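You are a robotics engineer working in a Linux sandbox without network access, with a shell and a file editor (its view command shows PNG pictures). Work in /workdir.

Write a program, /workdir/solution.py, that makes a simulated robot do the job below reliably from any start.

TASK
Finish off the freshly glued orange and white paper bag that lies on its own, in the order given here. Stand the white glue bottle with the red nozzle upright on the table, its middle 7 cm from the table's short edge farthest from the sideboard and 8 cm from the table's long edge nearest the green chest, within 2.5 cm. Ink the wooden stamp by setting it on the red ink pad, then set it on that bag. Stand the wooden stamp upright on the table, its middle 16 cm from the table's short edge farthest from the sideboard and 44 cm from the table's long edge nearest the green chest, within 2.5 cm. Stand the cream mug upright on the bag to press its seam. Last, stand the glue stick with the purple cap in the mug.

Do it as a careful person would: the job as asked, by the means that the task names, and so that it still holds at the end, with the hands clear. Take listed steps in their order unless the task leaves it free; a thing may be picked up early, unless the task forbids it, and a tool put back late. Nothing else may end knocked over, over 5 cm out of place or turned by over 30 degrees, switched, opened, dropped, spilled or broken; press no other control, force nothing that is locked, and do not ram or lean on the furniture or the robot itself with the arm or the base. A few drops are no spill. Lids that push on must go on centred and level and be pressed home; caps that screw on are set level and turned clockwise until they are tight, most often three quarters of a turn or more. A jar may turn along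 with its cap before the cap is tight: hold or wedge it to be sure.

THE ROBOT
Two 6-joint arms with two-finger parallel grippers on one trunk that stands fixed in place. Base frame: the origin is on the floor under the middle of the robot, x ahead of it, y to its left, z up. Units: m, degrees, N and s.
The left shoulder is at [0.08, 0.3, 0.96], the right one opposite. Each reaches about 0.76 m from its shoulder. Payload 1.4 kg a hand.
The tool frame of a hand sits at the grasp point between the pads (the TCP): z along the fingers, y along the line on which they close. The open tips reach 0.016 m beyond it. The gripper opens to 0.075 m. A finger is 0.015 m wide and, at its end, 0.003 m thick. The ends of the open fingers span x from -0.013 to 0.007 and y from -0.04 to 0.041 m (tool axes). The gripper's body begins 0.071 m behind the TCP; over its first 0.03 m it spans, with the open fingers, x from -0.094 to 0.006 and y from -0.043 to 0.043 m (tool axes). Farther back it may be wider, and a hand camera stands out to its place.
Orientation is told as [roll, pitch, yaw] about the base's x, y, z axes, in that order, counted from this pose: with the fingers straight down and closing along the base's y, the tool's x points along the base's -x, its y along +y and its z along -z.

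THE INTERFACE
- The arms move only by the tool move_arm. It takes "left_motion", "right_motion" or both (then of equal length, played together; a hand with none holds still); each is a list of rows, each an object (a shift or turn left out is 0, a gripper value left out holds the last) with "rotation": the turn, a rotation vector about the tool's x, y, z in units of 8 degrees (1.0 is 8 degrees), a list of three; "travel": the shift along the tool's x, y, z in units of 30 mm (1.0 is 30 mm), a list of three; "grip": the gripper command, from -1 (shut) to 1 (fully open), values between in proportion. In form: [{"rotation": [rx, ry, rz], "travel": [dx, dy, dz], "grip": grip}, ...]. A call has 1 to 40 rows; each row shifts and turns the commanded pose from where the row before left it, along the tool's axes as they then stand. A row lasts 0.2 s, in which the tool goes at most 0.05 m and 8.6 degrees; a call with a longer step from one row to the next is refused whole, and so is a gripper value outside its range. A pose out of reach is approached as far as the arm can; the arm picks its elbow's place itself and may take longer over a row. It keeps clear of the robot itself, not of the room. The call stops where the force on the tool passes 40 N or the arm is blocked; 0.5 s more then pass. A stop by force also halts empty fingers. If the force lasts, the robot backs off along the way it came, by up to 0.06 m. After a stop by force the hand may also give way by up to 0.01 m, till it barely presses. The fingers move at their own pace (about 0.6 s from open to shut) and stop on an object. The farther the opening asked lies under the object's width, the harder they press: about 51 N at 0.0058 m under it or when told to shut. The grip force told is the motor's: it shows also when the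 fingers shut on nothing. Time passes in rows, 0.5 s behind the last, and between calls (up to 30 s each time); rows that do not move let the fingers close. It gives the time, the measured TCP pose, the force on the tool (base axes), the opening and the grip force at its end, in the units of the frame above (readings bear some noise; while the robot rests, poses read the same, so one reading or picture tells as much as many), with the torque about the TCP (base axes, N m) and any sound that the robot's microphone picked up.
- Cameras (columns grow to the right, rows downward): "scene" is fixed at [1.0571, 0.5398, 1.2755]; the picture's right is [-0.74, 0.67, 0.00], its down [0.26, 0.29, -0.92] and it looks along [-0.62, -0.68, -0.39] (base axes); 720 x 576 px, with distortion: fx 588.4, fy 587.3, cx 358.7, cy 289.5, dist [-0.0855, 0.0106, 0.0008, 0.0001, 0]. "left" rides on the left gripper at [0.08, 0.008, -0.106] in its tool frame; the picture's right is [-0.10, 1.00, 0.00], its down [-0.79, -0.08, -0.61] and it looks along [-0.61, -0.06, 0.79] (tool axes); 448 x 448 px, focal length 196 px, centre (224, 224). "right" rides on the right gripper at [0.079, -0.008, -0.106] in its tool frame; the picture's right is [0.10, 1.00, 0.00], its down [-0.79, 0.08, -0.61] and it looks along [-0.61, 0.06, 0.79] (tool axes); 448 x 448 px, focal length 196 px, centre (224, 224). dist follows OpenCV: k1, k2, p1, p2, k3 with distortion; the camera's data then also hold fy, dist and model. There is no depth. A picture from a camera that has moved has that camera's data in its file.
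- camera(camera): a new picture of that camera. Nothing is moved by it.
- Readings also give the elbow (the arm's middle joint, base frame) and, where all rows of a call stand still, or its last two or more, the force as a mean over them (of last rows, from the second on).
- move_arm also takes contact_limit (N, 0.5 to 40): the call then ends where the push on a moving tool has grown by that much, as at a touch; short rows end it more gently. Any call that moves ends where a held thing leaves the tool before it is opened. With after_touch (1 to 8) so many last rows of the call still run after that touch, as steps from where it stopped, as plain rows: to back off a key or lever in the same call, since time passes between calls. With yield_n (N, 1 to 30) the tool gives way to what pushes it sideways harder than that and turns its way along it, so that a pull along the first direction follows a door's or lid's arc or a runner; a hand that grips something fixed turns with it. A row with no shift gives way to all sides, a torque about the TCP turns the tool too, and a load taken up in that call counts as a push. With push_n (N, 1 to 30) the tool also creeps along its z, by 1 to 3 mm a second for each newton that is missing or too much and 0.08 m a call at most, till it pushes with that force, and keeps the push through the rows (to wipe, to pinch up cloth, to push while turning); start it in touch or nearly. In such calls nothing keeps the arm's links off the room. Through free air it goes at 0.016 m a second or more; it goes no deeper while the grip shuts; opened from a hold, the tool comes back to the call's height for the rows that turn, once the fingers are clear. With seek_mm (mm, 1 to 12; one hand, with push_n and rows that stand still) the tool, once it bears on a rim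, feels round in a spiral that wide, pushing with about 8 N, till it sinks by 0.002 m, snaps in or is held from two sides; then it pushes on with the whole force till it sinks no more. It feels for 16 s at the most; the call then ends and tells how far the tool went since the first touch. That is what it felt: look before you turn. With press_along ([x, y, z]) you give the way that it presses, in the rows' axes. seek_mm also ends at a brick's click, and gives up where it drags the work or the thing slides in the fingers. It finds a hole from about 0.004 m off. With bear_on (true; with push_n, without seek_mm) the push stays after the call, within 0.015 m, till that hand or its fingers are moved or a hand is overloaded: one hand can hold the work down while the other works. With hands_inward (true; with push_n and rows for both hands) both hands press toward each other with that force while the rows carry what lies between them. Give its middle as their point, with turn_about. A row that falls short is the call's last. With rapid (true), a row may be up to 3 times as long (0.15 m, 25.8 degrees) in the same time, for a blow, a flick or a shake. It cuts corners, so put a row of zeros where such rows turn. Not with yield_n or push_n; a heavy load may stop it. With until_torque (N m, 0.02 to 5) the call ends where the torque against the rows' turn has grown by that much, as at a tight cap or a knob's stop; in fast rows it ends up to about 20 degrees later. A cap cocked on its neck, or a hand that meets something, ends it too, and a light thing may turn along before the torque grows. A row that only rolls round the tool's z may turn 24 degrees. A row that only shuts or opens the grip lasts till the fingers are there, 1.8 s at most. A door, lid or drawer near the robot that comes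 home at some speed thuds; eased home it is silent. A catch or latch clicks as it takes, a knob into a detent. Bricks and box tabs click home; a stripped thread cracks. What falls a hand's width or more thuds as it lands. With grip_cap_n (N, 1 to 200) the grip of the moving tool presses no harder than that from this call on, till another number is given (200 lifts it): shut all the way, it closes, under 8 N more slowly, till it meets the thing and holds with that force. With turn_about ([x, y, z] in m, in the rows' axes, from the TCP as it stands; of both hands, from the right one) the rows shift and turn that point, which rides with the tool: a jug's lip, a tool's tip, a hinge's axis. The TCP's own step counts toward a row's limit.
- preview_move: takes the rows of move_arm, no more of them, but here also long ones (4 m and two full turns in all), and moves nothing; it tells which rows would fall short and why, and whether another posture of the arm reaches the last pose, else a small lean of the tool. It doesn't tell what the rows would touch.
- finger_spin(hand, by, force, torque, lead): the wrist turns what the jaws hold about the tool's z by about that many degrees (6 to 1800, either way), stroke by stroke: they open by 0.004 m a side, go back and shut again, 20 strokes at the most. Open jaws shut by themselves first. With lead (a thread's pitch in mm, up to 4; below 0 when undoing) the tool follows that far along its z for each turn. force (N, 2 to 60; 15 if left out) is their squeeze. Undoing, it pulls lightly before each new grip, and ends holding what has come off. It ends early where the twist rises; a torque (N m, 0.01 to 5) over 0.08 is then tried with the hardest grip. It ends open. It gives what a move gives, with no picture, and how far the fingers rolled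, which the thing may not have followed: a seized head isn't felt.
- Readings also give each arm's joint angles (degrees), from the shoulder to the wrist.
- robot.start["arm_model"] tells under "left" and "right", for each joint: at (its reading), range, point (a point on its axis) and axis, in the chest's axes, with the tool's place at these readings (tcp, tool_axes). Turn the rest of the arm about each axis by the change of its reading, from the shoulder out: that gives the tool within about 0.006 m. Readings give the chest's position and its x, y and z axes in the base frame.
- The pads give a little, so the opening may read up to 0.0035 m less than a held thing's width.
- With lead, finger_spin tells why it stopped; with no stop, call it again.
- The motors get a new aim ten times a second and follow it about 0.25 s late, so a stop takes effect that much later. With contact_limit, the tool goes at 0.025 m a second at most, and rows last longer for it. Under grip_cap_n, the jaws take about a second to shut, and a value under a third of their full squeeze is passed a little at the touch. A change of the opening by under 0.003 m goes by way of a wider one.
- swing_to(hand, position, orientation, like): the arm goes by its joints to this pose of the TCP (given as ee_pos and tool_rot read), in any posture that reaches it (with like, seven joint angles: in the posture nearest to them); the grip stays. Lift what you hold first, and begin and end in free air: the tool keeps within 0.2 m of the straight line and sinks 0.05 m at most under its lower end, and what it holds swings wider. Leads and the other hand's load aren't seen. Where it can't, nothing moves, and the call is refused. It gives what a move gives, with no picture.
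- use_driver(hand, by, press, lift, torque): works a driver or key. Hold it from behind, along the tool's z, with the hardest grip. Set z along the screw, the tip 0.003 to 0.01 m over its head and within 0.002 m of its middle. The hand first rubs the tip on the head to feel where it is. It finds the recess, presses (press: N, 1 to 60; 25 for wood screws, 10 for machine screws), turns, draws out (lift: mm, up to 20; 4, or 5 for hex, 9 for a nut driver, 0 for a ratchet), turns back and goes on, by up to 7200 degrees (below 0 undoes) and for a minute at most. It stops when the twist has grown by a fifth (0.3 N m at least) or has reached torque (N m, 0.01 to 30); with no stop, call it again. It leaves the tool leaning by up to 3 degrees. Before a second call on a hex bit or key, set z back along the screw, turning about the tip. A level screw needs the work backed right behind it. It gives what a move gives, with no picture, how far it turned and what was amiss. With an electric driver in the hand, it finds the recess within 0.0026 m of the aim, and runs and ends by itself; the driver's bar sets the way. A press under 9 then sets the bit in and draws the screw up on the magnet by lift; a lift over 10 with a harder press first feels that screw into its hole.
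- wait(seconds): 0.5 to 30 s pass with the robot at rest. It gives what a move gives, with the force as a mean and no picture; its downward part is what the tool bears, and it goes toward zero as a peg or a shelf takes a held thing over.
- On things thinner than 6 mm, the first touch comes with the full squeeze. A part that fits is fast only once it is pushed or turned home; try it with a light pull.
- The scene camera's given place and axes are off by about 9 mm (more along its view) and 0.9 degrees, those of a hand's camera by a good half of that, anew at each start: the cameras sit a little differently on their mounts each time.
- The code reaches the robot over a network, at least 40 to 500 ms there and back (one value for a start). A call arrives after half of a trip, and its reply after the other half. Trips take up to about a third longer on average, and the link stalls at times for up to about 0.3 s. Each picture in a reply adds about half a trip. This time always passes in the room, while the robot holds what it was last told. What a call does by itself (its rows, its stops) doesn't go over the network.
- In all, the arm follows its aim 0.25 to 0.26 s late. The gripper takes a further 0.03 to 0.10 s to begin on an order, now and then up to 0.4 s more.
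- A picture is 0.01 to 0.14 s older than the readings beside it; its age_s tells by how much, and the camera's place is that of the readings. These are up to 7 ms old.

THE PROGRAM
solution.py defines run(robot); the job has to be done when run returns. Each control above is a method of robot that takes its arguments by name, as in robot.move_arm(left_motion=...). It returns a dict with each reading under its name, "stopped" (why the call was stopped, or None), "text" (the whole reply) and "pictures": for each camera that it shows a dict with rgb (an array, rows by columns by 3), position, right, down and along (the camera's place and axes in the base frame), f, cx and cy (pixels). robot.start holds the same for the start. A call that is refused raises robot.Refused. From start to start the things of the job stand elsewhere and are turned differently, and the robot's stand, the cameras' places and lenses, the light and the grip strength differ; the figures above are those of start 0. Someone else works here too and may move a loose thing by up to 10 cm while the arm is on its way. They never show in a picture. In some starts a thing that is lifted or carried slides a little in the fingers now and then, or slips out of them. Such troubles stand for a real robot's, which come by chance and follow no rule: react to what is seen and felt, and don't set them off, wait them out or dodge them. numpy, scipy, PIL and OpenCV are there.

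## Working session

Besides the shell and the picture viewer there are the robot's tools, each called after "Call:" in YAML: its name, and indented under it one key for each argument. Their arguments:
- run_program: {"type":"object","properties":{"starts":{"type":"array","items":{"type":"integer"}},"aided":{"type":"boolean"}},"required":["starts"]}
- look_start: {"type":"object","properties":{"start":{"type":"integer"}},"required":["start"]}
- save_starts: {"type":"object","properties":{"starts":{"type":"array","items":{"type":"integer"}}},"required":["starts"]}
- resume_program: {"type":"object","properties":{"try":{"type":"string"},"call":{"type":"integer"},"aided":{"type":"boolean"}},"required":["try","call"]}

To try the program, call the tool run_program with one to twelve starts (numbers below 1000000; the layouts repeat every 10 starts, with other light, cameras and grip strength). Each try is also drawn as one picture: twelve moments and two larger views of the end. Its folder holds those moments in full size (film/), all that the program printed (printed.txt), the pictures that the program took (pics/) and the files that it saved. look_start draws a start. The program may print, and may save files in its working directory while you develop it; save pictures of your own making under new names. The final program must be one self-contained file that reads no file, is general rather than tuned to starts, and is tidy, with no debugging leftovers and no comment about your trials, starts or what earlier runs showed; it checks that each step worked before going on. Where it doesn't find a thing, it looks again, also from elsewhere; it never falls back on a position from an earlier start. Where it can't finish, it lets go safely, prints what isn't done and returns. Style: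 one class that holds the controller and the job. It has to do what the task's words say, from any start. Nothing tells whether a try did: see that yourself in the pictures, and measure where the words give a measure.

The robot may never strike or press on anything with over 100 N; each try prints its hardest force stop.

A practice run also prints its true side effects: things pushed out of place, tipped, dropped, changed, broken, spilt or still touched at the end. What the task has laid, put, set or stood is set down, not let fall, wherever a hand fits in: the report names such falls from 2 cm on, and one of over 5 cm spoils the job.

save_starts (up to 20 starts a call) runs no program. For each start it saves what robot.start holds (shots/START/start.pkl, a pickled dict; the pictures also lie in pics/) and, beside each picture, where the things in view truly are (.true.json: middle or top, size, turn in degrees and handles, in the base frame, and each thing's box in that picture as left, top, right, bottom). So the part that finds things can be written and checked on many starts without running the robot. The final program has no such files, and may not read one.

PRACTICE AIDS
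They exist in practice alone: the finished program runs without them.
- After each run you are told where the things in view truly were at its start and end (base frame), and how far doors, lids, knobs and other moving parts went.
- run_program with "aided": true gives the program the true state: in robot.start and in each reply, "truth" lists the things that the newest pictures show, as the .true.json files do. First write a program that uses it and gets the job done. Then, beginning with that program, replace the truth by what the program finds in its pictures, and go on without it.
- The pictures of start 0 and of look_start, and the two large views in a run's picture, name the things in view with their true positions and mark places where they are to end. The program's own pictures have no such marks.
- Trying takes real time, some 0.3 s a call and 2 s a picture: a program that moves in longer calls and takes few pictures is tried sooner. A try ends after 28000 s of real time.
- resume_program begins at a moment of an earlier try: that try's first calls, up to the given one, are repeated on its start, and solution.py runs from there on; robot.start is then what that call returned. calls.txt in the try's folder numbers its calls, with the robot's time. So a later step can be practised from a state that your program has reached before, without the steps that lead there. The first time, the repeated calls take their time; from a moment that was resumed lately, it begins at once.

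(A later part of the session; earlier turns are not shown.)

```bash
cd /workdir; cat dev/p4.py; cat dev/faults.py dev/logtail.py
```

```text
    # ------------------------------------------------------------------ planning

    def line(self, start, end, step=0.012, turn=0.1):
        """Evenly spaced poses after start, up to end."""
        change = self.difference(end, start)
        count = int(max(np.linalg.norm(change[:3]) / step, np.linalg.norm(change[3:]) / turn)) + 1
        shares = np.arange(1, count + 1)[:, None] / count
        turns = self.pose(turn=shares * change[3:])[:, :3, :3]
        return self.pose(start[:3, 3] + shares * change[:3], axes=turns @ start[:3, :3])

    def swing(self, arm, start, end):
        """The poses after start, up to end, through which the tool goes if all joints turn evenly."""
        first, last = self.solve(arm, np.array([start, end]))[0]
        count = int(np.abs(last - first).max() / 0.05) + 2
        return np.concatenate([self.chain(arm, np.linspace(first, last, count + 1)[1:-1])[2], [end]])

    def obstacles(self, *spared):
        """A search tree of points on all that stands on the table, except the spared things."""
        points = [self.apply(thing.pose, thing.surface) for thing in self.things.values()
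                  if thing.pose is not None and not thing.held and thing.name not in spared]
        return cKDTree(np.concatenate(points + [self.clutter, BEAM]))

    @staticmethod
    def distance(tree, points):
        return np.minimum(tree.query(points, distance_upper_bound=0.09)[0], 0.09)

    def clearance(self, arm, poses, opening, obstacles, thing=None, places=None, give=0):
        """How far hand and forearm keep from the table, the beam, the obstacles and the thing at its places."""
        centres, radii = self.arm_spheres(arm, poses, opening)
        beam = np.linalg.norm(centres - np.clip(centres, *BEAM), axis=-1)
        gaps = np.minimum(np.minimum(centres[..., 2] - TABLE_TOP, beam), self.distance(obstacles, centres))
        if thing:
            gaps = np.minimum(gaps, self.distance(thing.tree, self.apply(np.linalg.inv(places), centres)) + give)
        return (gaps - radii).min(-1)

    def risk(self, arm, poses, clearance, least_slack=0.035):
        """The cost of tool poses that come near an obstacle or the arm's limits; infinite if they touch."""
        slack = self.solve(arm, poses)[1]
        cost = 2.5 * np.exp(-np.maximum(clearance, 0) / 0.005) + 2 * np.exp(-np.maximum(slack, 0) / 0.1)
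        return np.where((clearance > 0) & (slack > least_slack), cost, np.inf)

    def access(self, arm, poses, opening, obstacles, thing, places, give=0):
        """For tool poses at a thing: the cost of getting the open hand in or out, and the shift that frees it."""
        cost, shifts = np.full(len(poses), np.inf), np.zeros((len(poses), 3))
        places = np.broadcast_to(places, poses.shape)

        def risk(chosen, shift):
            tools = self.shifted(poses[chosen], shift)
            return self.risk(arm, tools, self.clearance(arm, tools, opening, obstacles, thing, places[chosen], give))

        chosen = np.flatnonzero(self.solve(arm, poses)[1] > 0.035)
        if not len(chosen):
            return cost, shifts
        inmost = risk(chosen, 0)
        chosen, inmost = chosen[np.isfinite(inmost)], inmost[np.isfinite(inmost)]
        for upward in (0.3, 0, 1, 9):
            if not len(chosen):
                break
            way = upward * UP - poses[chosen, :3, 2]
            way *= STANDOFF / np.linalg.norm(way, axis=1, keepdims=True)
            worst = np.max([inmost] + [risk(chosen, share * way) for share in (0.15, 0.35, 0.6, 1)], 0)
            total = (inmost + worst) / 2
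            better = total < cost[chosen] - 0.05
            cost[chosen[better]], shifts[chosen[better]] = total[better], way[better]
            chosen, inmost = chosen[cost[chosen] > inmost + 0.1], inmost[cost[chosen] > inmost + 0.1]
        return cost, shifts

    def grasps(self, thing, hold):
        """Tool poses in the thing's frame that pinch it at this hold with level jaws, and their costs."""
        up = thing.pose[2, :3]
        first = np.arctan2(up[1], up[0]) if hold.step < np.pi / 2 and up[2] < 0.9 else hold.first
        azimuth, lean, back = (grid.ravel() for grid in np.meshgrid(
            first + np.arange(0, 2 * np.pi - 0.01, hold.step), np.radians(hold.leans), hold.backs))
        jaws = np.c_[-np.sin(azimuth), np.cos(azimuth), 0 * azimuth]
        fingers = np.sin(lean)[:, None] * np.cross(jaws, UP) - np.cos(lean)[:, None] * UP
        points = hold.height * UP + hold.radius * jaws - back[:, None] * fingers
        grasps = np.concatenate([self.pose(points, axes=np.stack([np.cross(side, fingers), side, fingers], -1))
                                 for side in (jaws, -jaws)[:1 + (hold.radius > 0)]])
        grasps = grasps @ self.pose((-PAD_MIDDLE, 0, 0))
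        costs = np.resize(hold.cost + 40 * back + 0.8 * np.minimum(lean ** 2, 1), len(grasps))
        usable = (np.abs(grasps[:, :3, 1] @ up) < 0.22) & (grasps[:, :3, 2] @ up < -0.3)
        return grasps[usable], costs[usable]

    def picks(self, thing):
        """The ways to pick the thing up where it is, cheapest first."""
        obstacles, found = self.obstacles(thing.name), []
        for hold in thing.holds:
            grasps, costs = self.grasps(thing, hold)
            tools = thing.pose @ grasps
            for failed in self.failed_grasps:
                costs = costs + 0.5 * np.exp(-(((tools - failed) / (0.3, 0.3, 0.3, 0.02)) ** 2).sum((1, 2)))
            for arm in self.arms.values():
                access, shifts = self.access(arm, tools, hold.opening, obstacles, thing, thing.pose)
                found += [Record(thing=thing, arm=arm, hold=hold, grasp=grasps[i], tool=tools[i], shift=shifts[i],
                                 cost=costs[i] + access[i], aside=None) for i in np.flatnonzero(np.isfinite(access))]
        return sorted(found, key=lambda pick: pick.cost)

    def load_clearance(self, thing, places, obstacles):
        """How far the thing at these places keeps from the obstacles."""
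        points = thing.surface[::len(thing.surface) // 300 + 1]
        return self.distance(obstacles, self.apply(places, points)).min(-1) - 0.003

    def placings(self, thing, arm, hold, grasp, start, goal):
        """The ways to set the thing down with this grasp, cheapest first; it is picked up at start."""
        tools, opening = goal.poses @ grasp, hold.width + goal.release
        hand = self.hand_spheres(opening)
        gap = (self.distance(thing.tree, self.apply(grasp, hand[:, :3])) - hand[:, 3]).min()
        give = max(0.003 - gap, 0) * thing.held  # what is already in the hand does not collide with it
        costs, shifts = self.access(arm, tools, opening, goal.obstacles, thing, goal.poses, give)
        joints = self.solve(arm, tools)[0] - self.solve(arm, start @ grasp)[0]
        costs += goal.costs + 0.08 * np.linalg.norm(joints, axis=1) + 0.5 * (1 + tools[:, 2, 2])
        return [Record(pose=goal.poses[i], shift=shifts[i], cost=costs[i], release=goal.release)
                for i in np.argsort(costs) if np.isfinite(costs[i])]

    def route(self, arm, start, end, opening, thing=None, grasp=None):
        """A free path of tool poses from start to end, kept low if it carries a thing; None if there is none."""
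        obstacles, best = self.obstacles(*[thing.name] if thing else []), (np.inf, None)
        across = np.cross(UP, end[:3, 3] - start[:3, 3])
        across /= np.linalg.norm(across) + 1e-9
        for rise, aside in itertools.product((0, 0.03, 0.07, 0.12), (0, 0.05, -0.05, 0.11, -0.11)):
            detour = 8 * rise + 3 * abs(aside)
            for by_joints in (False, True):
                if detour + 0.2 * by_joints >= best[0]:
                    continue
                stops = [start, self.shifted(start, rise * UP), self.shifted(end, rise * UP), end]
                across_path = self.swing(arm, *stops[1:3]) if by_joints else self.line(*stops[1:3])
                bulge = np.sin(np.linspace(0, np.pi, len(across_path) + 1)[1:, None]) * aside * across
                path = np.concatenate([self.line(*stops[:2]), self.shifted(across_path, bulge), self.line(*stops[2:])])
                angles = self.solve(arm, np.concatenate([[start], path]))[0]
                if np.abs(np.diff(angles, axis=0)).max() > 0.35:
                    continue
                gaps = self.clearance(arm, path, opening, obstacles)
                if thing:
                    places = path @ np.linalg.inv(grasp)
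                    lowest = self.apply(places, thing.surface[::7])[..., 2].min(-1)
                    gaps = np.min([gaps, self.load_clearance(thing, places, obstacles), lowest - TABLE_TOP], 0)
                ends = np.minimum(*(np.linalg.norm(path[:, :3, 3] - pose[:3, 3], axis=1) for pose in (start, end)))
                risks = self.risk(arm, path, gaps * np.interp(ends, (0.02, 0.06), (0.6, 0.3)), -0.01)
                cost = detour + 0.2 * by_joints + risks[ends > 0.005].max(initial=0)
                if cost < best[0]:
                    best = cost, path
        return best[1]

    def carry_route(self, thing, arm, grasp, start, end, goal):
        """The path from the tool pose start to the pose over the thing's place end."""
        return self.route(arm, start, self.shifted(end @ grasp, goal.hover * UP), thing.holds[0].width, thing, grasp)

    def plan(self, thing, goal):
        """The cheapest pick that lets the same hand set the thing on the goal, or None."""
        options = []
        for pick in self.picks(thing) if len(goal.poses) else []:
            if len(options) >= 5 and pick.cost + 0.4 > sorted(option[0] for option in options)[0]:
                break
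            options += [(pick.cost + placing.cost, pick, placing)
                        for placing in self.placings(thing, pick.arm, pick.hold, pick.grasp, thing.pose, goal)[:2]]
        for cost, pick, placing in sorted(options, key=lambda option: option[0])[:40]:
            lifted = self.shifted(pick.tool, LIFT * UP)
            if self.carry_route(thing, pick.arm, pick.grasp, lifted, placing.pose, goal) is not None:
                pick.cost, pick.placing = cost, placing
                return pick
        return None

    def make_goal(self, thing, point, turns=None, costs=0, support=None, rest=0, looks=(0.02,), release=0.03):
        """Poses that rest the thing with its middle over point, in each of the turns about the vertical.

        looks are the heights at which the thing is held for a look, release is how far the jaws open at the end.
        There are no poses while the support is missing.
        """
        turns = np.radians(np.arange(0, 360, 15)) if turns is None else turns
        poses = self.pose(turn=turns[:, None] * UP) @ thing.rests[rest]
        if rest:
            poses = self.shifted(poses, -self.apply(poses, thing.middle)[:, 0] * (1, 1, 0))
        poses = self.shifted(poses, point)
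        inward = self.apply(np.linalg.inv(self.table) @ poses, thing.parts[0].corners)[..., :2].min((1, 2))
        room = np.minimum(self.load_clearance(thing, poses, self.obstacles(thing.name, support)), inward - 0.012)
        usable = (room > 0.001) & (support is None or not self.things[support].missing)
        return Record(poses=poses[usable], costs=(costs + 2 * np.exp(-np.abs(room) / 0.008))[usable], point=point,
                      support=support, looks=looks, hover=max(LIFT, *looks), release=release,
                      obstacles=self.obstacles(thing.name))

    def free_spots(self, thing):
        """Points of bare cloth with room for the thing, the roomiest and handiest first."""
        spots = GRID[::5, ::5].astype(float)
        on_table = self.apply(np.linalg.inv(self.table), spots)[..., :2]
        room = cv2.distanceTransform(np.uint8(self.cloth), cv2.DIST_L2, 5)[::5, ::5] * CELL
        room = np.min([room, self.distance(self.obstacles(thing.name), spots + 0.02 * UP), on_table.min(-1) - 0.01], 0)
        for name, place in (("glue bottle", BOTTLE_PLACE), ("stamp", STAMP_PLACE)):
            if name != thing.name:
                room = np.minimum(room, np.linalg.norm(on_table - place, axis=-1) - 0.06)
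        reach = np.min([np.linalg.norm(spots[..., :2] - arm.base[:2], axis=-1) for arm in self.arms.values()], 0)
        away = np.linalg.norm(spots - self.things["bag"].pose[:3, 3], axis=-1)
        room[away > 0.36] = 0  # farther from the work stand tall things
        merit = np.minimum(room, 0.05) - 0.15 * np.abs(reach - 0.4) - 0.05 * away
        chosen = []
        for spot in spots[room > 0.025][np.argsort(-merit[room > 0.025])]:
            if len(chosen) < 7 and all(np.linalg.norm(spot - other) > 0.05 for other in chosen):
                chosen.append(spot)
        return chosen

    def suppose(self, thing, pose, planner):
        """What the planner gives if the thing is at pose, or is not there at all."""
        actual, thing.pose = thing.pose, pose
        result, thing.pose = planner(), actual
        return result

    def plan_aside(self, thing, onward):
        """A pick that takes the thing to bare cloth, so that the onward planner then finds a way; or None."""
        if not self.picks(thing):
            return None
        lying = int(np.argmax([abs(rest[2, :3] @ thing.pose[2, :3]) for rest in thing.rests]))
        for rest, spot in itertools.product(sorted({0, lying}), self.free_spots(thing)):
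            for turns in np.radians(np.arange(0, 360, 15)).reshape(6 if rest else 1, -1):
                aim = partial(self.make_goal, thing, spot, turns, rest=rest)
                pick = self.plan(thing, aim())
                if pick and self.suppose(thing, pick.placing.pose, onward):
                    pick.aside = aim
                    return pick
        return None

    def plan_next(self, thing, aim):
        """The next pick on the way to the goal: straight there, by way of bare cloth, or of what is in the way."""
        def direct():
            return self.plan(thing, aim())

        def anyhow():
            return direct() or self.plan_aside(thing, direct)

        pick = anyhow()
        others = [other for other in self.things.values() if other is not thing and not (other.flat or other.placed)]
        for other in sorted(others, key=lambda other: np.linalg.norm(other.pose[:3, 3] - thing.pose[:3, 3])):
            if not pick and self.suppose(other, None, anyhow):
                pick = self.plan_aside(other, anyhow)
        return pick

    def viewpoint(self, arm, target, eye):
        """A reachable tool pose, high over the table, whose camera sees target from near eye; and its cost."""
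        eyes = eye + 0.03 * self.random.normal(size=(1500, 3))
        sight = (target - eyes) / np.linalg.norm(target - eyes, axis=1, keepdims=True)
        right = np.cross(sight, self.random.normal(size=eyes.shape))
        right /= np.linalg.norm(right, axis=1, keepdims=True)
        cameras = self.pose(eyes, axes=np.stack([right, np.cross(sight, right), sight], -1))
        tools = cameras @ self.pose(turn=(-0.33, 0, 0)) @ np.linalg.inv(arm.mount)
        angles, slack = self.solve(arm, tools)
        cost = 12 * np.linalg.norm(eyes - eye, axis=1) + 0.25 * np.abs(angles[:, 5]) + 0.5 * (1 + tools[:, 2, 2])
        cost[(slack < 0.15) | (tools[:, 2, 3] < TABLE_TOP + 0.17)] = np.inf
        return tools[cost.argmin()], cost.min()

# ---- development fault injection (not part of the final program)
import os as _os
_start = int(_os.getcwd().rsplit('start', 1)[1]) if 'start' in _os.getcwd() else 0
_rng = np.random.default_rng(_start)
_todo = []
if 1000 <= _start < 3000:
    _steps = ['stand the glue b', 'ink the stamp', 'stamp the bag', 'stand the stamp ', 'stand the mug on', 'stand the glue s']
    _todo = [('move', _steps[i]) for i in _rng.permutation(6)[:3]] + [('support', _steps[_rng.choice([1, 2, 4, 5])])]
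    if _start >= 2000: _todo = [('drop', _steps[[0, _rng.integers(1, 4), 4, 5][_start // 100 % 4]])]
_now = {'step': None, 'carry': False}
def _note(self, text):
    self.robot.log[0].setdefault('notes', []).append({'name': 'fault', 'n0': len(self.robot.log), 'n': len(self.robot.log), 'r': text, 'thing': None})
def _fake_move(self, thing):
    for _ in range(200):
        a, d = _rng.uniform(0, 7), _rng.uniform(0.025, 0.1)
        P = self.displaced(thing.pose, np.array([d * np.cos(a), d * np.sin(a), 0, 0, 0, _rng.uniform(-.3, .3)]))
        others = self.obstacles(thing.name, *(['bag', 'ink pad'] if not thing.flat else []))
        if (self.apply(np.linalg.inv(self.table) @ P, thing.surface)[:, :2].min() > 0.0 and (thing.flat or self.load_clearance(thing, P[None], others)[0] > -0.002)
                and min(np.linalg.norm(P[:2, 3] - arm.base[:2]) for arm in self.arms.values()) < 0.64):
            _note(self, f'belief of {thing.name} shifted {((P - thing.pose)[:2, 3] * 1000).round()}'); thing.pose = P; return
_attempt, _carry, _follow = BagFinisher.attempt, BagFinisher.carry, BagFinisher.follow
def _attempt2(self, step):
    _now['step'] = step.text[:16]
    if ('move', _now['step']) in _todo:
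        _todo.remove(('move', _now['step'])); _fake_move(self, step.thing)
    return _attempt(self, step)
def _carry2(self, arm, aim):
    if ('support', _now['step']) in _todo and aim().support:
        _todo.remove(('support', _now['step'])); _fake_move(self, self.things[aim().support])
    _now['carry'] = True
    return _carry(self, arm, aim)
def _follow2(self, arm, path, pace, boost=1):
    first, _now['carry'] = _now['carry'], False
    if first and ('drop', _now['step']) in _todo:
        _todo.remove(('drop', _now['step'])); k = max(1, int(len(path) * _rng.uniform(0.05, 0.95)))
        _follow(self, arm, path[:k], pace, boost); _note(self, f'drop {arm.load.name} at {k}/{len(path)} z{self.apply(arm.load.pose, arm.load.surface)[:, 2].min():.3f}')
        g = float(np.clip(2 * (arm.hold.width + 0.022) / FULL_OPENING - 1, -1, 1))
        self.robot.move_arm(**{arm.hand + '_motion': [{'grip': g}, {}, {}]})
        self.reading.update(self.robot.move_arm(**{arm.hand + '_motion': [{'grip': -1}, {}]}))
        self.feel_load(arm, afresh=True)
        return False
    return _follow(self, arm, path, pace, boost)
BagFinisher.attempt, BagFinisher.carry, BagFinisher.follow = _attempt2, _carry2, _follow2


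# ---- development logging (not part of the final program)
import pickle as _pickle, traceback as _traceback, time as _time
_run = run
class _Logged:
    def __init__(s, robot):
        s._r = robot; s.Refused = robot.Refused; s.log = []; s.notes = []
        s.start = {k: v for k, v in robot.start.items() if k != 'truth'}
        s._keep('start', {}, robot.start)
    def _keep(s, name, kw, r):
        d = {k: v for k, v in r.items() if k not in ('pictures', 'text')}
        d['pictures'] = {c: dict(p) for c, p in (r.get('pictures') or {}).items()}
        d['call'] = name; d['args'] = kw; d['text'] = ' | '.join(l for l in r.get('text', '').split('\n') if l[:5] not in ('left_', 'right', 'chest', 'truth', 'left ') and l[:2] != 't:')[:300]
        s.log.append(d)
    def __getattr__(s, name):
        def f(**kw):
            r = getattr(s._r, name)(**kw); s._keep(name, kw, r)
            return {k: v for k, v in r.items() if k != 'truth'}
        return f
def run(robot):
    R = _Logged(robot); t0 = _time.time()
    try:
        _run(R)
    except Exception:
        print(_traceback.format_exc()[-1200:])
    _pickle.dump(R.log, open('log.pkl', 'wb'))
    print('calls', len(R.log), 'real', round(_time.time() - t0))
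def _wrap(name):
    f = getattr(BagFinisher, name)
    def g(self, *a, **k):
        t0 = _time.time(); n0 = len(self.robot.log); r = f(self, *a, **k)
        info = {'n0': n0, 'n': len(self.robot.log), 'name': name, 'time': _time.time() - t0,
                'poses': {n: None if t.pose is None else t.pose.copy() for n, t in self.things.items()},
                'missing': [n for n, t in self.things.items() if t.missing],
                'tools': {h: self.tool(x) for h, x in self.arms.items()}, 'table': self.table,
                'grasps': {h: x.grasp if x.load else None for h, x in self.arms.items()},
                'thing': next((x.name for x in a if hasattr(x, 'surface')), None) or next((x.load.name for x in self.arms.values() if x.load), None)}
        if name == 'plan_next': info['r'] = r and dict(thing=r.thing.name, hand=r.arm.hand, cost=r.cost, grasp=r.grasp, shift=r.shift, place=r.placing.pose, aside=r.aside is not None)
        elif name == 'take_view': info['r'] = dict(cam=a[0], pose=r.pose.copy(), origin=r.origin.copy(), matched=any(v is r for v in self.matched), free=np.packbits(r.free > 0))
        elif name == 'carry': info['r'] = r and r.pose
        elif name == 'move_to': info['r'] = (r, self.difference(a[1], self.tool(a[0])))
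        elif name == 'attempt': info['r'] = (a[0].text, r); info['thing'] = a[0].thing.name; _pickle.dump(self.robot.log, open('log.pkl', 'wb'))
        elif name == 'revise': info['r'] = [s.done for s in a[0]]
        elif name in ('line_up', 'still_fits'): info['r'] = bool(r)
        else: info['r'] = r
        if name != 'fit' or a[0].name != 'fingers': self.robot.log[0].setdefault('notes', []).append(info)
        return r
    setattr(BagFinisher, name, g)
for _n in ('recognise survey plan_next take_view fit search track review check_load pick_up carry set_down move_to attempt find travel revise line_up still_fits put_aside inspect approach').split():
    _wrap(_n)
```

```bash
cd /workdir; cat dev/rep.py | head -120; cat dev/ds.py; cat dev/t3.py; ls runs/010_start1028 runs/010_start1028/pics | head -40
```

```text
from off import *
import os,glob
def mm(v): return str((np.asarray(v)*1000).round().astype(int)).replace('  ',' ')
CORNER={0:(.29,-.31,0),1:(.459,-.049,45),2:(.24,-.26,0),3:(.24,-.36,0),4:(.29,-.36,0),5:(.24,-.26,0),6:(.24,-.31,0),7:(.24,-.31,0),9:(.24,-.31,0),8:(.19,-.31,0)}
MID={'glue bottle':(0,0,.0495),'stamp':(0,0,.039),'mug':(.019,0,.0475),'glue stick':(0,0,.0485),'bag':(0,0,0),'ink pad':(0,0,0)}
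def last_truth(log,n):
    T={}
    for e in log[:n]:
        if e['call'] in('camera','start') and isinstance(e.get('truth'),list): T.update({t['name']:t for t in e['truth'] if t['name']!='ink pad' or 'top' in t})
    return T
def err(log,n,th):
    t=last_truth(log,n['n']).get(NAMES[th]); P=n['poses'][th]
    if not t or P is None: return ''
    return f" | err{mm(BagFinisher.apply(P,np.array(MID[th]))[0]-(t.get('centre') or t['top']))} tilt {np.degrees(np.arccos(min(P[2,2],1))):.0f}/{t.get('tilt')} foot{t.get('foot_top_z',[0])[0]}"
def off_goal(log,n,run,text):
    T=last_truth(log,n); C=CORNER[int(run.split('start')[1].split('_')[0])%10]; TT=BagFinisher.pose((C[0],C[1],.75),UP*np.radians(C[2]))
    def c(nm):
        t=T[NAMES[nm]]; p=np.array((t.get('centre') or t['top'])[:2])
        return p-.019*np.array([np.cos(np.radians(t['yaw'])),np.sin(np.radians(t['yaw']))]) if nm=='mug' else p
    try:
        th,g={'stand the glue b':('glue bottle',BOTTLE_PLACE),'ink the stamp':('stamp','ink pad'),'stamp the bag':('stamp','bag'),'stand the stamp ':('stamp',STAMP_PLACE),'stand the mug on':('mug','bag'),'stand the glue s':('glue stick','mug')}[text[:16]]
        g=c(g) if isinstance(g,str) else BagFinisher.apply(TT,np.array([*g,0]))[0,:2]
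        return f"{mm(c(th)-g)}t{T[NAMES[th]]['tilt']}"
    except KeyError: return '?'
def report(run,verbose=1,lo=0,hi=10**6):
    log=getlog(run); notes=log[0].get('notes',[]); ev=[]
    for i,e in enumerate(log):
        if e['call']=='move_arm':
            h='left' if 'left_motion' in e['args'] else 'right'; rows=e['args'][h+'_motion']
            if e['stopped']: ev.append((i+1,0,f"STOP {h} {e['stopped'][:75]} F{e[h+'_force']}"))
            elif 'grip' in rows[0] and verbose>1: ev.append((i+1,0,f"grip {h[0]} w{e[h+'_grip_width']*1000:.1f} f{e[h+'_finger_force']} F{e[h+'_force']}"))
            if e['text'].strip() and not e['stopped']: ev.append((i+1,0,'TEXT '+e['text'][:150]))
    T={}
    for i,e in enumerate(log):
        if e['call']=='camera' and isinstance(e.get('truth'),list):
            held={n['thing'] for n in notes if n['name'] in('check_load','set_down','carry') and n['n0']-12<=i<=n['n']+12}
            for t in e['truth']:
                p=np.array(t.get('centre') or t.get('top') or [0,0,0]); k=t['name']
                if sum(x['name']==k for x in e['truth'])>1 or 'centre' not in t and k!='ink pad' or k in('glue cap','glue nozzle','drink sachet','printed sheet','plain sheet','pressed-flat bag blank','pressed-flat waffle bag'): continue
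                if k in T and np.linalg.norm(p-T[k])>.008 and k not in [NAMES[x] for x in held if x]: ev.append((i+1,0,f'TRUE MOVE {k} {mm(p-T[k])} tilt {t.get("tilt")}'))
                T[k]=p
    fits=[]; before=None
    for n in notes:
        nm,r=n['name'],n['r']; s=None; Q=lambda k=9:str([round(float(q or 0),2) for t,q in fits][:k]).replace(' ','').replace('0.','.')
        if nm=='fit': fits.append((n['thing'],r[1])); continue
        if nm=='fault': s='FAULT '+r
        elif nm=='plan_next':
            if not r: s='PLAN NONE'
            else:
                z=(n['poses'][r['thing']]@r['grasp'])[:3,2]; z2=(r['place']@r['grasp'])[:3,2]
                if verbose or r['aside']: s=f"PLAN {r['thing']} {r['hand']} c{r['cost']:.1f} lean{np.degrees(np.arccos(-z[2])):.0f}>{np.degrees(np.arccos(-z2[2])):.0f}{' ASIDE' if r['aside'] else ''} t{n['time']:.0f}"
        elif nm in('pick_up','set_down','travel','line_up','still_fits') and not r: s=f'{nm} FALSE'
        elif nm=='put_aside': s='put_aside'
        elif nm=='carry' and r is None: s='carry NONE'
        elif nm=='find' and (n['n']>22): s=f"find {n['thing']} looks{n['n']-n['n0']}"+err(log,n,n['thing'])
        elif nm=='search' and n['n']>22 and (verbose>1 or n['poses'][n['thing']] is None or r[0] is not None and r[1]>.55 and np.linalg.norm((r[0]-n['poses'][n['thing']])[:3,3])>.012): s=f"  search {n['thing']} {r[1]:.2f} was {Q(1)} d{mm((r[0]-n['poses'][n['thing']])[:3,3]) if r[0] is not None and n['poses'][n['thing']] is not None else ''}"
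        elif nm=='track' and n['thing'] in n.get('missing',()) and r: s=f"MISSING {n['thing']} {Q(1)}"
        elif nm=='track' and verbose>2: s=f"  track {n['thing']} {Q(1)}"+err(log,n,n['thing'])
        elif nm=='check_load' and verbose:
            h=[h for h in HANDS if n['grasps'][h] is not None]
            if not h: s='load LOST'
            else:
                h=h[0]; G=n['grasps'][h]
                s=f"load q{max(q or 0 for t,q in fits):.2f} G{mm(G[:3,3])} lean{np.degrees(np.arccos(-G[2,2])):.0f} roll{np.degrees(np.arcsin(G[2,1])):.0f} w{[e for e in log[:n['n']] if e['call']=='move_arm'][-1][h+'_grip_width']*1000:.1f}"+err(log,n,n['thing'])
        elif nm=='move_to' and (verbose>1 or not r[0]): s=f"move {r[0]} x{n['n']-n['n0']} {mm(r[1][:3])} {np.degrees(r[1][3:])}"
        elif nm=='take_view' and verbose>1 and r['cam']!='scene' and n['n']>25 and not r['matched']: s='unmatched'
        elif nm=='attempt': s=f"== {r[0][-24:]} {r[1]} off{off_goal(log,n['n'],run,r[0])}"+(err(log,n,n['thing']) if verbose else '')
        elif nm=='revise':
            if before and any(a and not b for a,b in zip(before,r)): s=f'REVISED {r}'
            before=r
        if nm in('track','check_load','find','review','take_view'): fits=[]
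        if s: ev.append((n['n'],1,s))
    short=[]
    for i,_,s in sorted(ev,key=lambda e:e[:2]):
        if lo<=i<=hi:
            if not verbose and s.startswith('==') and ' True ' in s: short.append(s.split('off')[-1]); continue
            if short: print('  ok',*short); short=[]
            print(i-1,s)
    if short: print('  ok',*short)
    print('  ',open(f'/workdir/runs/{run}/printed.txt').read()[-900:].strip() if os.path.exists(f'/workdir/runs/{run}/printed.txt') else 'running')
def pics(run,idx,out='/workdir/dev/a.png',cols=4,k=1):
    log=getlog(run); notes=log[0]['notes']; B=BagFinisher(Record(start=log[0])); ims=[]
    for i in idx:
        n=[n for n in notes if n['name']=='take_view' and n['n']==i+1][0]; cam=n['r']['cam']
        later=[m for m in notes if m['n']>=i+1 and m['name'] in('check_load','track','review','find')]; m=[x for x in later if x['n']==later[0]['n']][-1] if later else n
        v=B.make_view(cam,log[i]['pictures'][cam]); v.pose=n['r']['pose']; v.rgb=np.uint8(255*(v.rgb/255.)**.75)
        im=draw(B,v,[(B.things[t],p) for t,p in m['poses'].items()],k if cam!='scene' else k*1.3)
        if cam=='scene':
            h=max(HANDS,key=lambda h:-m['tools'][h][2,3]); c=B.project(v,m['tools'][h][:3,3][None])[0][0]*k*1.3; S=int(448*k)
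            x,y=int(np.clip(c[0]-S/2,0,im.shape[1]-S)),int(np.clip(c[1]-S/2,0,im.shape[0]-S)); im=im[y:y+S,x:x+S].copy()
        cv2.putText(im,str(i),(4,18),0,.6,(0,255,255),2); ims.append(im)
    mont(ims,out,cols)
def cams(run): return [(i,e['args']['camera'][0]) for i,e in enumerate(getlog(run)) if e['call']=='camera']
if __name__=='__main__':
    a=sys.argv
    if a[1]=='pics':
        idx=[i for i,c in cams(a[2]) if int(a[3])<=i<=int(a[4]) and (len(a)<6 or (c=='s')==(a[5]=='s'))][:12]; pics(a[2],idx,k=.85)
    elif a[1]=='all':
        for d in sorted(glob.glob(f'/workdir/runs/{a[2]}_*/log.pkl')): print('#####',d.split('/')[-2]); report(d.split('/')[-2],0)
    else: report(a[1],*[int(x) for x in a[2:]])
"""Offline data set: views of logged runs with true poses brought into the run's estimated frame."""
from off import *
from rep import last_truth, MID, mm
import glob
def tp(T,name):
    t=T.get(NAMES[name])
    if t is None: return None
    return true_pose(T,name)
class Run:
    def __init__(s,run):
        s.name=run; s.log=log=getlog(run); s.notes=notes=log[0]['notes']; s.B=B=BagFinisher(Record(start=log[0]))
        s.n0=[n for n in notes if n['name']=='survey'][0]; T=last_truth(log,s.n0['n']); s.layout=layout_truth(int(run.split('start')[1].split('_')[0]))
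        a=[];b=[]
        for k,P in s.n0['poses'].items():
            t=T.get(NAMES[k])
            if t: a.append((t.get('centre') or t['top'])[:2]); b.append(B.apply(P,np.array(MID[k]))[0,:2])
        a,b=np.array(a),np.array(b); ok=np.linalg.norm(b-a-np.median(b-a,0),axis=1)<.015; a,b=a[ok],b[ok]; A,Bb=a-a.mean(0),b-b.mean(0)
        th=np.arctan2((A[:,0]*Bb[:,1]-A[:,1]*Bb[:,0]).sum(),(A*Bb).sum()); G=B.pose(turn=th*UP); G[:2,3]=b.mean(0)-G[:2,:2]@a.mean(0); s.G=G
        for t in B.things.values(): t.missing=False
        s.vn={n['n']-1:n for n in notes if n['name']=='take_view'}
        s.idx=[i for i in s.vn if i>=s.n0['n']]
        B.on_cloth=(B.apply(np.linalg.inv(s.n0['table']),GRID)[...,:2]>-.04).all(-1)&(B.apply(np.linalg.inv(s.n0['table']),GRID)[...,0]<.85); B.table=s.n0['table']
        V=[s.view(i) for i in s.vn if i<s.n0['n']]; B.balance(V); B.balance(V); s.survey=V
    def view(s,i):
        n=s.vn[i]; r=n['r']; p=s.log[i]['pictures'][r['cam']]; rgb=np.asarray(p['rgb'])
        v=Record(arm=s.B.arms.get(r['cam']),cam=r['cam'],camera=r['cam'],rgb=rgb,colours={},focal=np.array([p['f'],p.get('fy',p['f'])]),centre=np.array([p['cx'],p['cy']]),distortion=np.array(p.get('dist',np.zeros(5))),pose=r['pose'],origin=r['origin'],i=i,matched=r['matched'])
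        v.free=np.unpackbits(r['free'])[:rgb.shape[0]*rgb.shape[1]].reshape(rgb.shape[:2]).astype(np.float32); v.bare=np.uint8(v.free); return v
    def truth(s,i):
        """name -> (pose in the estimated frame or None if askew, truth entry)"""
        T={**s.layout,**last_truth(s.log,i+1)}; out={}
        for k in NAMES:
            t=T[NAMES[k]]; ok=k in('bag','ink pad') or t['tilt']<2 or (k=='glue bottle' and t['tilt']>86 and t['centre'][2]<.77)
            P=s.G@true_pose(T,k)
            out[k]=(P if ok else None,t)
        return out
    def held(s,i):
        n=s.vn[i]; return n['thing'] if any(g is not None for g in n['grasps'].values()) else None
def all_runs(pat='00[6-9]_*'): return [d.split('/')[-2] for d in sorted(glob.glob(f'/workdir/runs/{pat}/log.pkl'))]
from off import *
import multiprocessing as mp
cv2.setNumThreads(1)
def job(s):
    B,V=pickle.load(open(f'/tmp/cal{s}.pkl','rb')); B.things=B.build_things(); T=layout_truth(s); views=V+B.scenes[-1:]
    B.map_cloth(views); out=f'{s}: '; t=time.time(); D=[]
    for n,th in B.things.items():
        F=[B.fit_resting(th,p,views) for p in B.candidates(th,views,1)]; th.pose,q=B.search(th,views,1); th.missing=False
        tp=true_pose(T,n); d=B.difference(th.pose,tp); D.append(d[:3])
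        wrong=max([f[1] or 0 for f in F if np.linalg.norm(B.apply(f[0],th.middle)-B.apply(tp,th.middle))>.03 or abs(abs(f[0][2,2])-abs(tp[2,2]))>.3],default=0)
        ang=np.degrees(d[5]); 
        if n not in('mug','glue bottle'): ang=(ang+90)%180-90
        if n=='glue bottle': ang=np.degrees(np.arccos(th.pose[:3,2]@tp[:3,2]))+100*(abs(th.pose[2,1])<.8)
        out+=f'{n[-5:]} {q:.2f}/{wrong:.2f} '+(f's{B.surrounded(th,th.pose[None],views)[0]:.2f} ' if th.flat else '')+('BAD ' if np.linalg.norm(d[:3])>.02 else '')
    sc=0; tb=B.find_table(views,B.things['bag'].pose[:3,3]); o,R=table(s); B.table=tb; B.map_clutter()
    g=[(B.apply(tb,np.array([*p,0]))[0]-(o+R@[*p,0]))[:2]*1000 for p in(BOTTLE_PLACE,STAMP_PLACE)]
    out+=f'table {g[0].round()} {g[1].round()} t{time.time()-t:.0f}'
    for v in V+B.scenes: v.colours={}
    pickle.dump((B,V),open(f'/tmp/found{s}.pkl','wb'))
    return out
if __name__=='__main__':
    with mp.Pool(2) as p:
        for o in p.imap(job,RUNS): print(o)
runs/010_start1028:
calls.txt
film
film.png
log.pkl
pics
printed.txt
solution.py

runs/010_start1028/pics:
000_left.json
000_left.png
000_right.json
000_right.png
000_scene.json
000_scene.png
003_left.json
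003_left.png
006_left.json
006_left.png
008_left.json
008_left.png
010_left.json
010_left.png
014_right.json
014_right.png
017_right.json
017_right.png
019_right.json
019_right.png
022_right.json
022_right.png
025_scene.json
025_scene.png
028_left.json
028_left.png
029_scene.json
029_scene.png
031_left.json
031_left.png
```

```bash
cd /workdir; cat dev/p2.py
```

```text
    # ------------------------------------------------------------------ pictures

    def camera_pose(self, picture):
        left, _, right = np.linalg.svd(np.array([picture[key] for key in ("right", "down", "along")]).T)
        return self.pose(picture["position"], axes=left @ right)

    def make_view(self, name, picture):
        """A picture with its lens, the pose at which it was read and the pixels free of the robot."""
        arm = self.arms.get(name)
        view = Record(camera=name, arm=arm, rgb=np.asarray(picture["rgb"]), read=self.camera_pose(picture), colours={},
                      focal=np.array([picture["f"], picture.get("fy", picture["f"])]),
                      centre=np.array([picture["cx"], picture["cy"]]),
                      distortion=np.array(picture.get("dist", np.zeros(5))), change=self.error[:6].copy())
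        if arm:
            view.read = view.read @ np.linalg.inv(arm.given_mount)
            view.effects = self.error_effects(arm, view.read)
            view.change, view.opening = view.effects @ self.error[arm.errors], self.opening(arm)
        self.place_view(view)
        robot = np.zeros(view.rgb.shape[:2], np.uint8)
        for other in self.arms.values():
            if other is arm:
                robot |= cv2.dilate(self.silhouette(view, self.gripper_parts(view.opening), view.origin),
                                    np.ones((7, 7) if self.matched else (21, 21)))
                continue
            centres, radii = self.arm_spheres(other, self.tool(other)[None], self.opening(other))
            for pixel, depth, radius in zip(*self.project(view, centres[0]), radii):
                if depth > 0.06:
                    cv2.circle(robot, np.int32(pixel).tolist(), int(view.focal[0] * (radius + 0.006) / depth), 1, -1)
        view.free = (1 - robot).astype(np.float32)
        for thing in self.things.values():
            if thing.pose is not None and not thing.flat:
                robot |= cv2.dilate(self.silhouette(view, thing.parts, thing.pose), np.ones((7, 7)))
        view.bare = 1 - robot
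        return view

    def balanced(self, view):
        """The picture without its grain and its camera's colour cast, which burnt-out pixels do not have."""
        image = self.blur(view.rgb, 0.6)
        unburnt = np.clip((255 - image.min(-1, keepdims=True)) / 60, 0, 1)
        return image * (1 + np.float32(self.gains[view.camera] - 1) * unburnt)

    def place_view(self, view):
        view.origin = self.displaced(view.read, view.change)
        view.pose = view.origin @ view.arm.mount if view.arm else view.origin

    def take_view(self, name):
        """A new picture; once the robot is calibrated, it refines the calibration too."""
        view = self.make_view(name, self.robot.camera(camera=name)["pictures"][name])
        if not view.arm:
            self.scenes = self.scenes[:2] + [view]
        elif self.matched:
            for old in self.matched:
                old.colours = {}
            self.locate_view(view)
        return view

    @staticmethod
    def distort(view, flat):
        k1, k2, p1, p2, k3 = view.distortion
        x, y = flat[..., 0], flat[..., 1]
        r = np.minimum(x * x + y * y, 2)
        gain = 1 + r * (k1 + r * (k2 + r * k3))
        return np.stack([x * gain + 2 * p1 * x * y + p2 * (r + 2 * x * x),
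                         y * gain + 2 * p2 * x * y + p1 * (r + 2 * y * y)], -1)

    def project(self, view, points):
        """Pixels and depths of points; points behind the camera land far outside the picture."""
        local = (points - view.pose[:3, 3].astype(points.dtype)) @ view.pose[:3, :3].astype(points.dtype)
        depth = local[..., 2]
        flat = np.where(depth[..., None] > 0.005, local[..., :2] / np.maximum(depth, 0.005)[..., None], 20)
        return (self.distort(view, flat) if view.distortion.any() else flat) * view.focal + view.centre, depth

    def on_table(self, view, pixels):
        """Where the rays through pixels meet the table's plane."""
        flat = seen = (pixels - view.centre) / view.focal
        for _ in range(4 * view.distortion.any()):
            flat = flat + seen - self.distort(view, flat)
        rays = np.c_[flat, np.ones(len(flat))] @ view.pose[:3, :3].T
        return view.pose[:3, 3] + rays * (TABLE_TOP - view.pose[2, 3]) / rays[:, 2:]

    def plane_motion(self, view, points):
        """How points seen on the table's plane move as the view is displaced (n x 2 x 6)."""
        rays = points - view.pose[:3, 3]
        onto_plane = np.eye(3) - rays[:, :, None] * UP / rays[:, 2, None, None]
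        return (onto_plane @ self.point_motion(points, view.origin[:3, 3]))[:, :2]

    def silhouette(self, view, parts, pose):
        mask = np.zeros(view.rgb.shape[:2], np.uint8)
        for part in parts:
            pixels, depth = self.project(view, self.apply(pose, part.corners))
            if (depth > 0.005).sum() > 2:
                corners = np.int32(np.clip(pixels[depth > 0.005] - 0.5, -2000, 2000) * 8)
                cv2.fillConvexPoly(mask, cv2.convexHull(corners), 1, shift=3)
        return mask

    # ------------------------------------------------------------------ calibration

    def plan_view(self, view):
        """The picture laid on the table's plane: where cloth and other things are, and the check pattern."""
        pixels, depth = self.project(view, GRID)
        image = self.sample(self.balanced(view), pixels)
        footprint = depth ** 2 / (view.focal[0] * (view.pose[2, 3] - TABLE_TOP))
        seen = cv2.erode(np.uint8((self.sample(np.float32(view.bare), pixels) > 0.99) & (footprint < 0.009)), np.ones((3, 3))) > 0
        light = image.sum(-1) + 12
        redness, warmth = (image[..., 0] - image[..., 1]) / light, (image[..., 1] - image[..., 2]) / light
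        plain = seen & (np.abs(warmth + 0.01) < 0.05) & (light < 480) & (np.abs(redness - 0.03) < 0.25)
        checked = (self.blur(plain & (redness < -0.025), 6) > 0.05) & (self.blur(plain & (redness > 0.05), 6) > 0.05)
        cloth = cv2.morphologyEx(np.uint8(plain & checked), cv2.MORPH_CLOSE, np.ones((3, 3))).astype(np.float32)
        other = seen & ~plain & (light > 90) & (cloth == 0)
        inner = cv2.erode(cloth, np.ones((3, 3)))

        def mean(values, sigma):
            return self.blur(values * inner, sigma) / (self.blur(inner, sigma) + 1e-4)

        pattern = []
        for values, sigma, weight in ((redness, 7, 1.0), (np.log(light), 3, 0.6)):
            detail = mean(values, 1) - mean(values, sigma)
            pattern.append(weight * inner * np.clip(detail / np.sqrt(mean(detail ** 2, 7) + 2e-5), -2, 2))
        return Record(image=image, seen=seen, inner=inner, layout=cloth - other, pattern=np.stack(pattern, -1))

    def balance(self, views):
        """Sets each camera's gains so that it sees the cloth in its usual hue."""
        for camera, gains in self.gains.items():
            plans = [self.plan_view(view) for view in views if view.camera == camera]
            cloth = np.concatenate([plan.image[plan.inner > 0] for plan in plans])
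            if len(cloth) > 1000:
                gains *= CLOTH_HUE * cloth[:, 1].mean() / cloth.mean(0)
        for view in views:
            view.colours = {}

    def update_reference(self):
        plans = [self.plan_view(view) for view in self.scenes]
        count = sum(plan.inner for plan in plans)
        self.reference = Record(pattern=sum(plan.pattern for plan in plans) / np.maximum(count, 1)[..., None],
                                inner=np.minimum(count, 1), change=self.error[:6].copy(),
                                layout=np.clip(sum(plan.layout for plan in plans), -1, 1))

    def correlate(self, plan, reach, with_layout=False):
        """For patches of a plan view: how well each fits the reference at shifts of up to reach cells.

        The check repeats; the layout of cloth and other things tells which repeat is the right one.
        """
        half, reference = 10, self.reference
        size, span = (2 * half + 1,) * 2, half + reach
        cover = cv2.blur(plan.inner * cv2.blur(reference.inner, (reach, reach)), size)
        known = cv2.blur(np.abs(plan.layout * reference.layout), size)
        own_energy, energy = (plan.pattern ** 2).sum(-1), (reference.pattern ** 2).sum(-1)
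        points, fits = [], []
        for i, j in itertools.product(*(range(span, length - span, 12) for length in cover.shape)):
            if cover[i, j] < 0.35 and not (with_layout and known[i, j] > 0.5):
                continue
            patch = np.s_[i - half:i + half + 1, j - half:j + half + 1]
            window = np.s_[i - span:i + span + 1, j - span:j + span + 1]

            def slide(fixed, moving):
                return cv2.matchTemplate(fixed[window], moving[patch], cv2.TM_CCORR)

            fit = slide(reference.pattern, plan.pattern) / np.sqrt(
                (slide(energy, plan.inner) + 25) * (slide(reference.inner, own_energy) + 25))
            fits.append(fit + 0.7 * slide(reference.layout, plan.layout) / np.prod(size) if with_layout else fit)
            weight = plan.inner[patch] * reference.inner[patch] + 1e-3
            points.append((GRID[patch] * weight[..., None]).sum((0, 1), float) / weight.sum(dtype=float))
        return np.reshape(points, (-1, 3)), np.reshape(fits, (-1, 2 * reach + 1, 2 * reach + 1))

    def search_view(self, view):
        """Tries the displacements that the calibration still leaves open and takes the one that fits best."""
        effects = np.zeros((6, len(self.error)))
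        effects[:, view.arm.errors] = view.effects
        scene = self.scenes[0]
        ahead = self.on_table(view, view.centre * np.array([[0.5, 0.2], [1.5, 0.2], [1, 0.6]]))
        effects -= np.linalg.lstsq(self.plane_motion(view, ahead).reshape(6, 6),
                                   self.plane_motion(scene, ahead).reshape(6, 6), rcond=1e-2)[0] @ np.eye(6, len(self.error))
        root = np.linalg.cholesky(effects @ self.error_covariance @ effects.T + np.diag((1.5 * VIEW_SPREAD) ** 2))
        spread = np.linalg.norm(self.plane_motion(view, ahead) @ root, axis=2).mean()
        reach = int(np.clip(3 * spread / CELL, 7, 32))
        points, fits = self.correlate(self.plan_view(view), reach, with_layout=True)
        if len(points) < 8:
            return 0
        motion = self.plane_motion(view, points) @ root / CELL
        patches = np.arange(len(points))[:, None]

        def score(tries):
            cells = np.clip(np.rint(motion @ tries.T).astype(int) + reach, 0, 2 * reach)
            return fits[patches, cells[:, 0], cells[:, 1]].sum(0) - 0.2 * (tries ** 2).sum(1)

        tries = self.random.normal(size=(30 * reach ** 2, 6))
        tries = tries[np.argsort(-score(tries))[:3 * reach]]
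        step = np.linalg.cholesky(np.linalg.inv(np.einsum("kai,kaj->ij", motion, motion) / len(points) / 6 + 2 * np.eye(6)))
        for size in np.geomspace(0.8, 0.1, 10):
            near = tries[:, None] + size * self.random.normal(size=(len(tries), 40, 6)) @ step.T
            near[:, 0] = tries
            scores = score(near.reshape(-1, 6)).reshape(len(tries), -1)
            tries, scores = near[np.arange(len(tries)), scores.argmax(1)], scores.max(1)
        best = tries[scores.argmax()]
        rivals = np.linalg.norm(motion @ (tries - best).T, axis=1).mean(0) > 6
        view.change = view.change + root @ best
        self.place_view(view)
        return scores.max() - scores[rivals].max(initial=0)

    def match_view(self, view):
        """Pairs the view's pixels with the scene camera's where both show the same bit of cloth."""
        reach, own, theirs = 4, [], []
        for point, fit in zip(*self.correlate(self.plan_view(view), reach)):
            i, j = np.unravel_index(fit.argmax(), fit.shape)
            if fit[i, j] > 0.55 and 0 < min(i, j) and max(i, j) < 2 * reach:
                before, after = fit[[i - 1, i], [j, j - 1]], fit[[i + 1, i], [j, j + 1]]
                peak = (i, j) + (after - before) / (4 * fit[i, j] - 2 * after - 2 * before + 1e-9)
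                own.append(point)
                theirs.append(point + CELL * np.r_[peak - reach, 0])
        if len(own) < 8:
            return False
        scene = Record(**{**vars(self.scenes[0]), "change": self.reference.change})
        self.place_view(scene)
        view.pairs = self.project(view, np.array(own))[0], self.project(scene, np.array(theirs))[0]
        return True

    def adjust(self):
        """Fits the scene camera's, the arms' and each picture's errors to all pixel pairs."""
        count = len(self.error)
        for _ in range(5):
            normal, pull, views = np.diag(self.error_spread ** -2.0), -self.error / self.error_spread ** 2, []
            for view in self.matched:
                own, theirs = self.on_table(view, view.pairs[0]), self.on_table(self.scenes[0], view.pairs[1])
                rows = np.zeros((2 * len(own) + 6, 6 + count))
                rows[:-6, :6] = self.plane_motion(view, own).reshape(-1, 6)
                rows[:-6, 6:12] = -self.plane_motion(self.scenes[0], theirs).reshape(-1, 6)
                rows[-6:, :6], rows[-6:, 6 + view.arm.errors] = np.eye(6), -view.effects
                gaps, residual = (theirs - own)[:, :2], view.change - view.effects @ self.error[view.arm.errors]
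                trust = 1 / (1 + (gaps ** 2).sum(1) / (0.002 ** 2 + np.median((gaps ** 2).sum(1))))
                weights = np.r_[np.repeat(trust, 2) / 0.0015 ** 2, VIEW_SPREAD ** -2.0]
                block, side = rows.T @ (rows * weights[:, None]), rows.T @ (weights * np.r_[gaps.ravel(), -residual])
                inverse = np.linalg.inv(block[:6, :6])
                normal += block[6:, 6:] - block[6:, :6] @ inverse @ block[:6, 6:]
                pull += side[6:] - block[6:, :6] @ inverse @ side[:6]
                views.append((view, inverse @ side[:6], inverse @ block[:6, 6:]))
            self.error_covariance = np.linalg.inv(normal)
            step = self.error_covariance @ pull
            self.error += step
            for view, alone, coupling in views:
                view.change = view.change + alone - coupling @ step
            for view in self.scenes:
                view.change = self.error[:6].copy()
            for view in self.matched + self.scenes:
                self.place_view(view)
        if np.abs(self.error[:6] - self.reference.change).max() > 0.0005:
            self.update_reference()

    def locate_view(self, view):
        """Adds a hand picture to the calibration, if its cloth can be matched beyond doubt."""
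        arm = view.arm
        view.change = view.effects @ self.error[arm.errors]
        self.place_view(view)
        expected = view.change
        if self.search_view(view) > 1.5 and self.match_view(view):
            self.matched.append(view)
            self.adjust()
            arm.residual = view.read[:3, 3], view.change - view.effects @ self.error[arm.errors]
            return True
        view.change = expected
        self.place_view(view)
        return False

    def calibrate_mount(self, arm, views):
        """Finds how the camera sits on the hand from the open fingers' outlines."""
        fingers = Record(name="fingers", parts=self.gripper_parts(views[0].opening), middle=np.zeros(3), labels=())
        camera = self.pose(axes=arm.given_mount[:3, :3])
        fixed = [Record(**{**vars(view), "pose": camera, "free": np.ones_like(view.free)}) for view in views]
        pose, _ = self.fit(fingers, self.pose(-arm.given_mount[:3, 3]), fixed, [0.005] * 3 + [0.006] * 3,
                           reach=0.014, frame=np.eye(4))
        arm.mount = np.linalg.inv(pose) @ camera

    def calibrate(self, views):
        """Calibrates on the given hand pictures, beginning with the one that matches most clearly."""
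        for _ in range(2):
            self.balance(views + self.scenes)
        for arm in self.arms.values():
            self.calibrate_mount(arm, [view for view in views if view.arm is arm])
        self.update_reference()
        views, clarity = [view for view in views if all(view is not old for old in self.matched)], []
        for view in views:
            self.place_view(view)
            clarity.append(self.search_view(view))
        waiting = [views[i] for i in np.argsort(clarity)[::-1]]
        for _ in range(2):
            waiting = [view for view in waiting if not self.locate_view(view)]
        for view in self.matched:
            self.match_view(view)
        self.adjust()
        for view in waiting:
            view.change = view.effects @ self.error[view.arm.errors]
            self.place_view(view)
```

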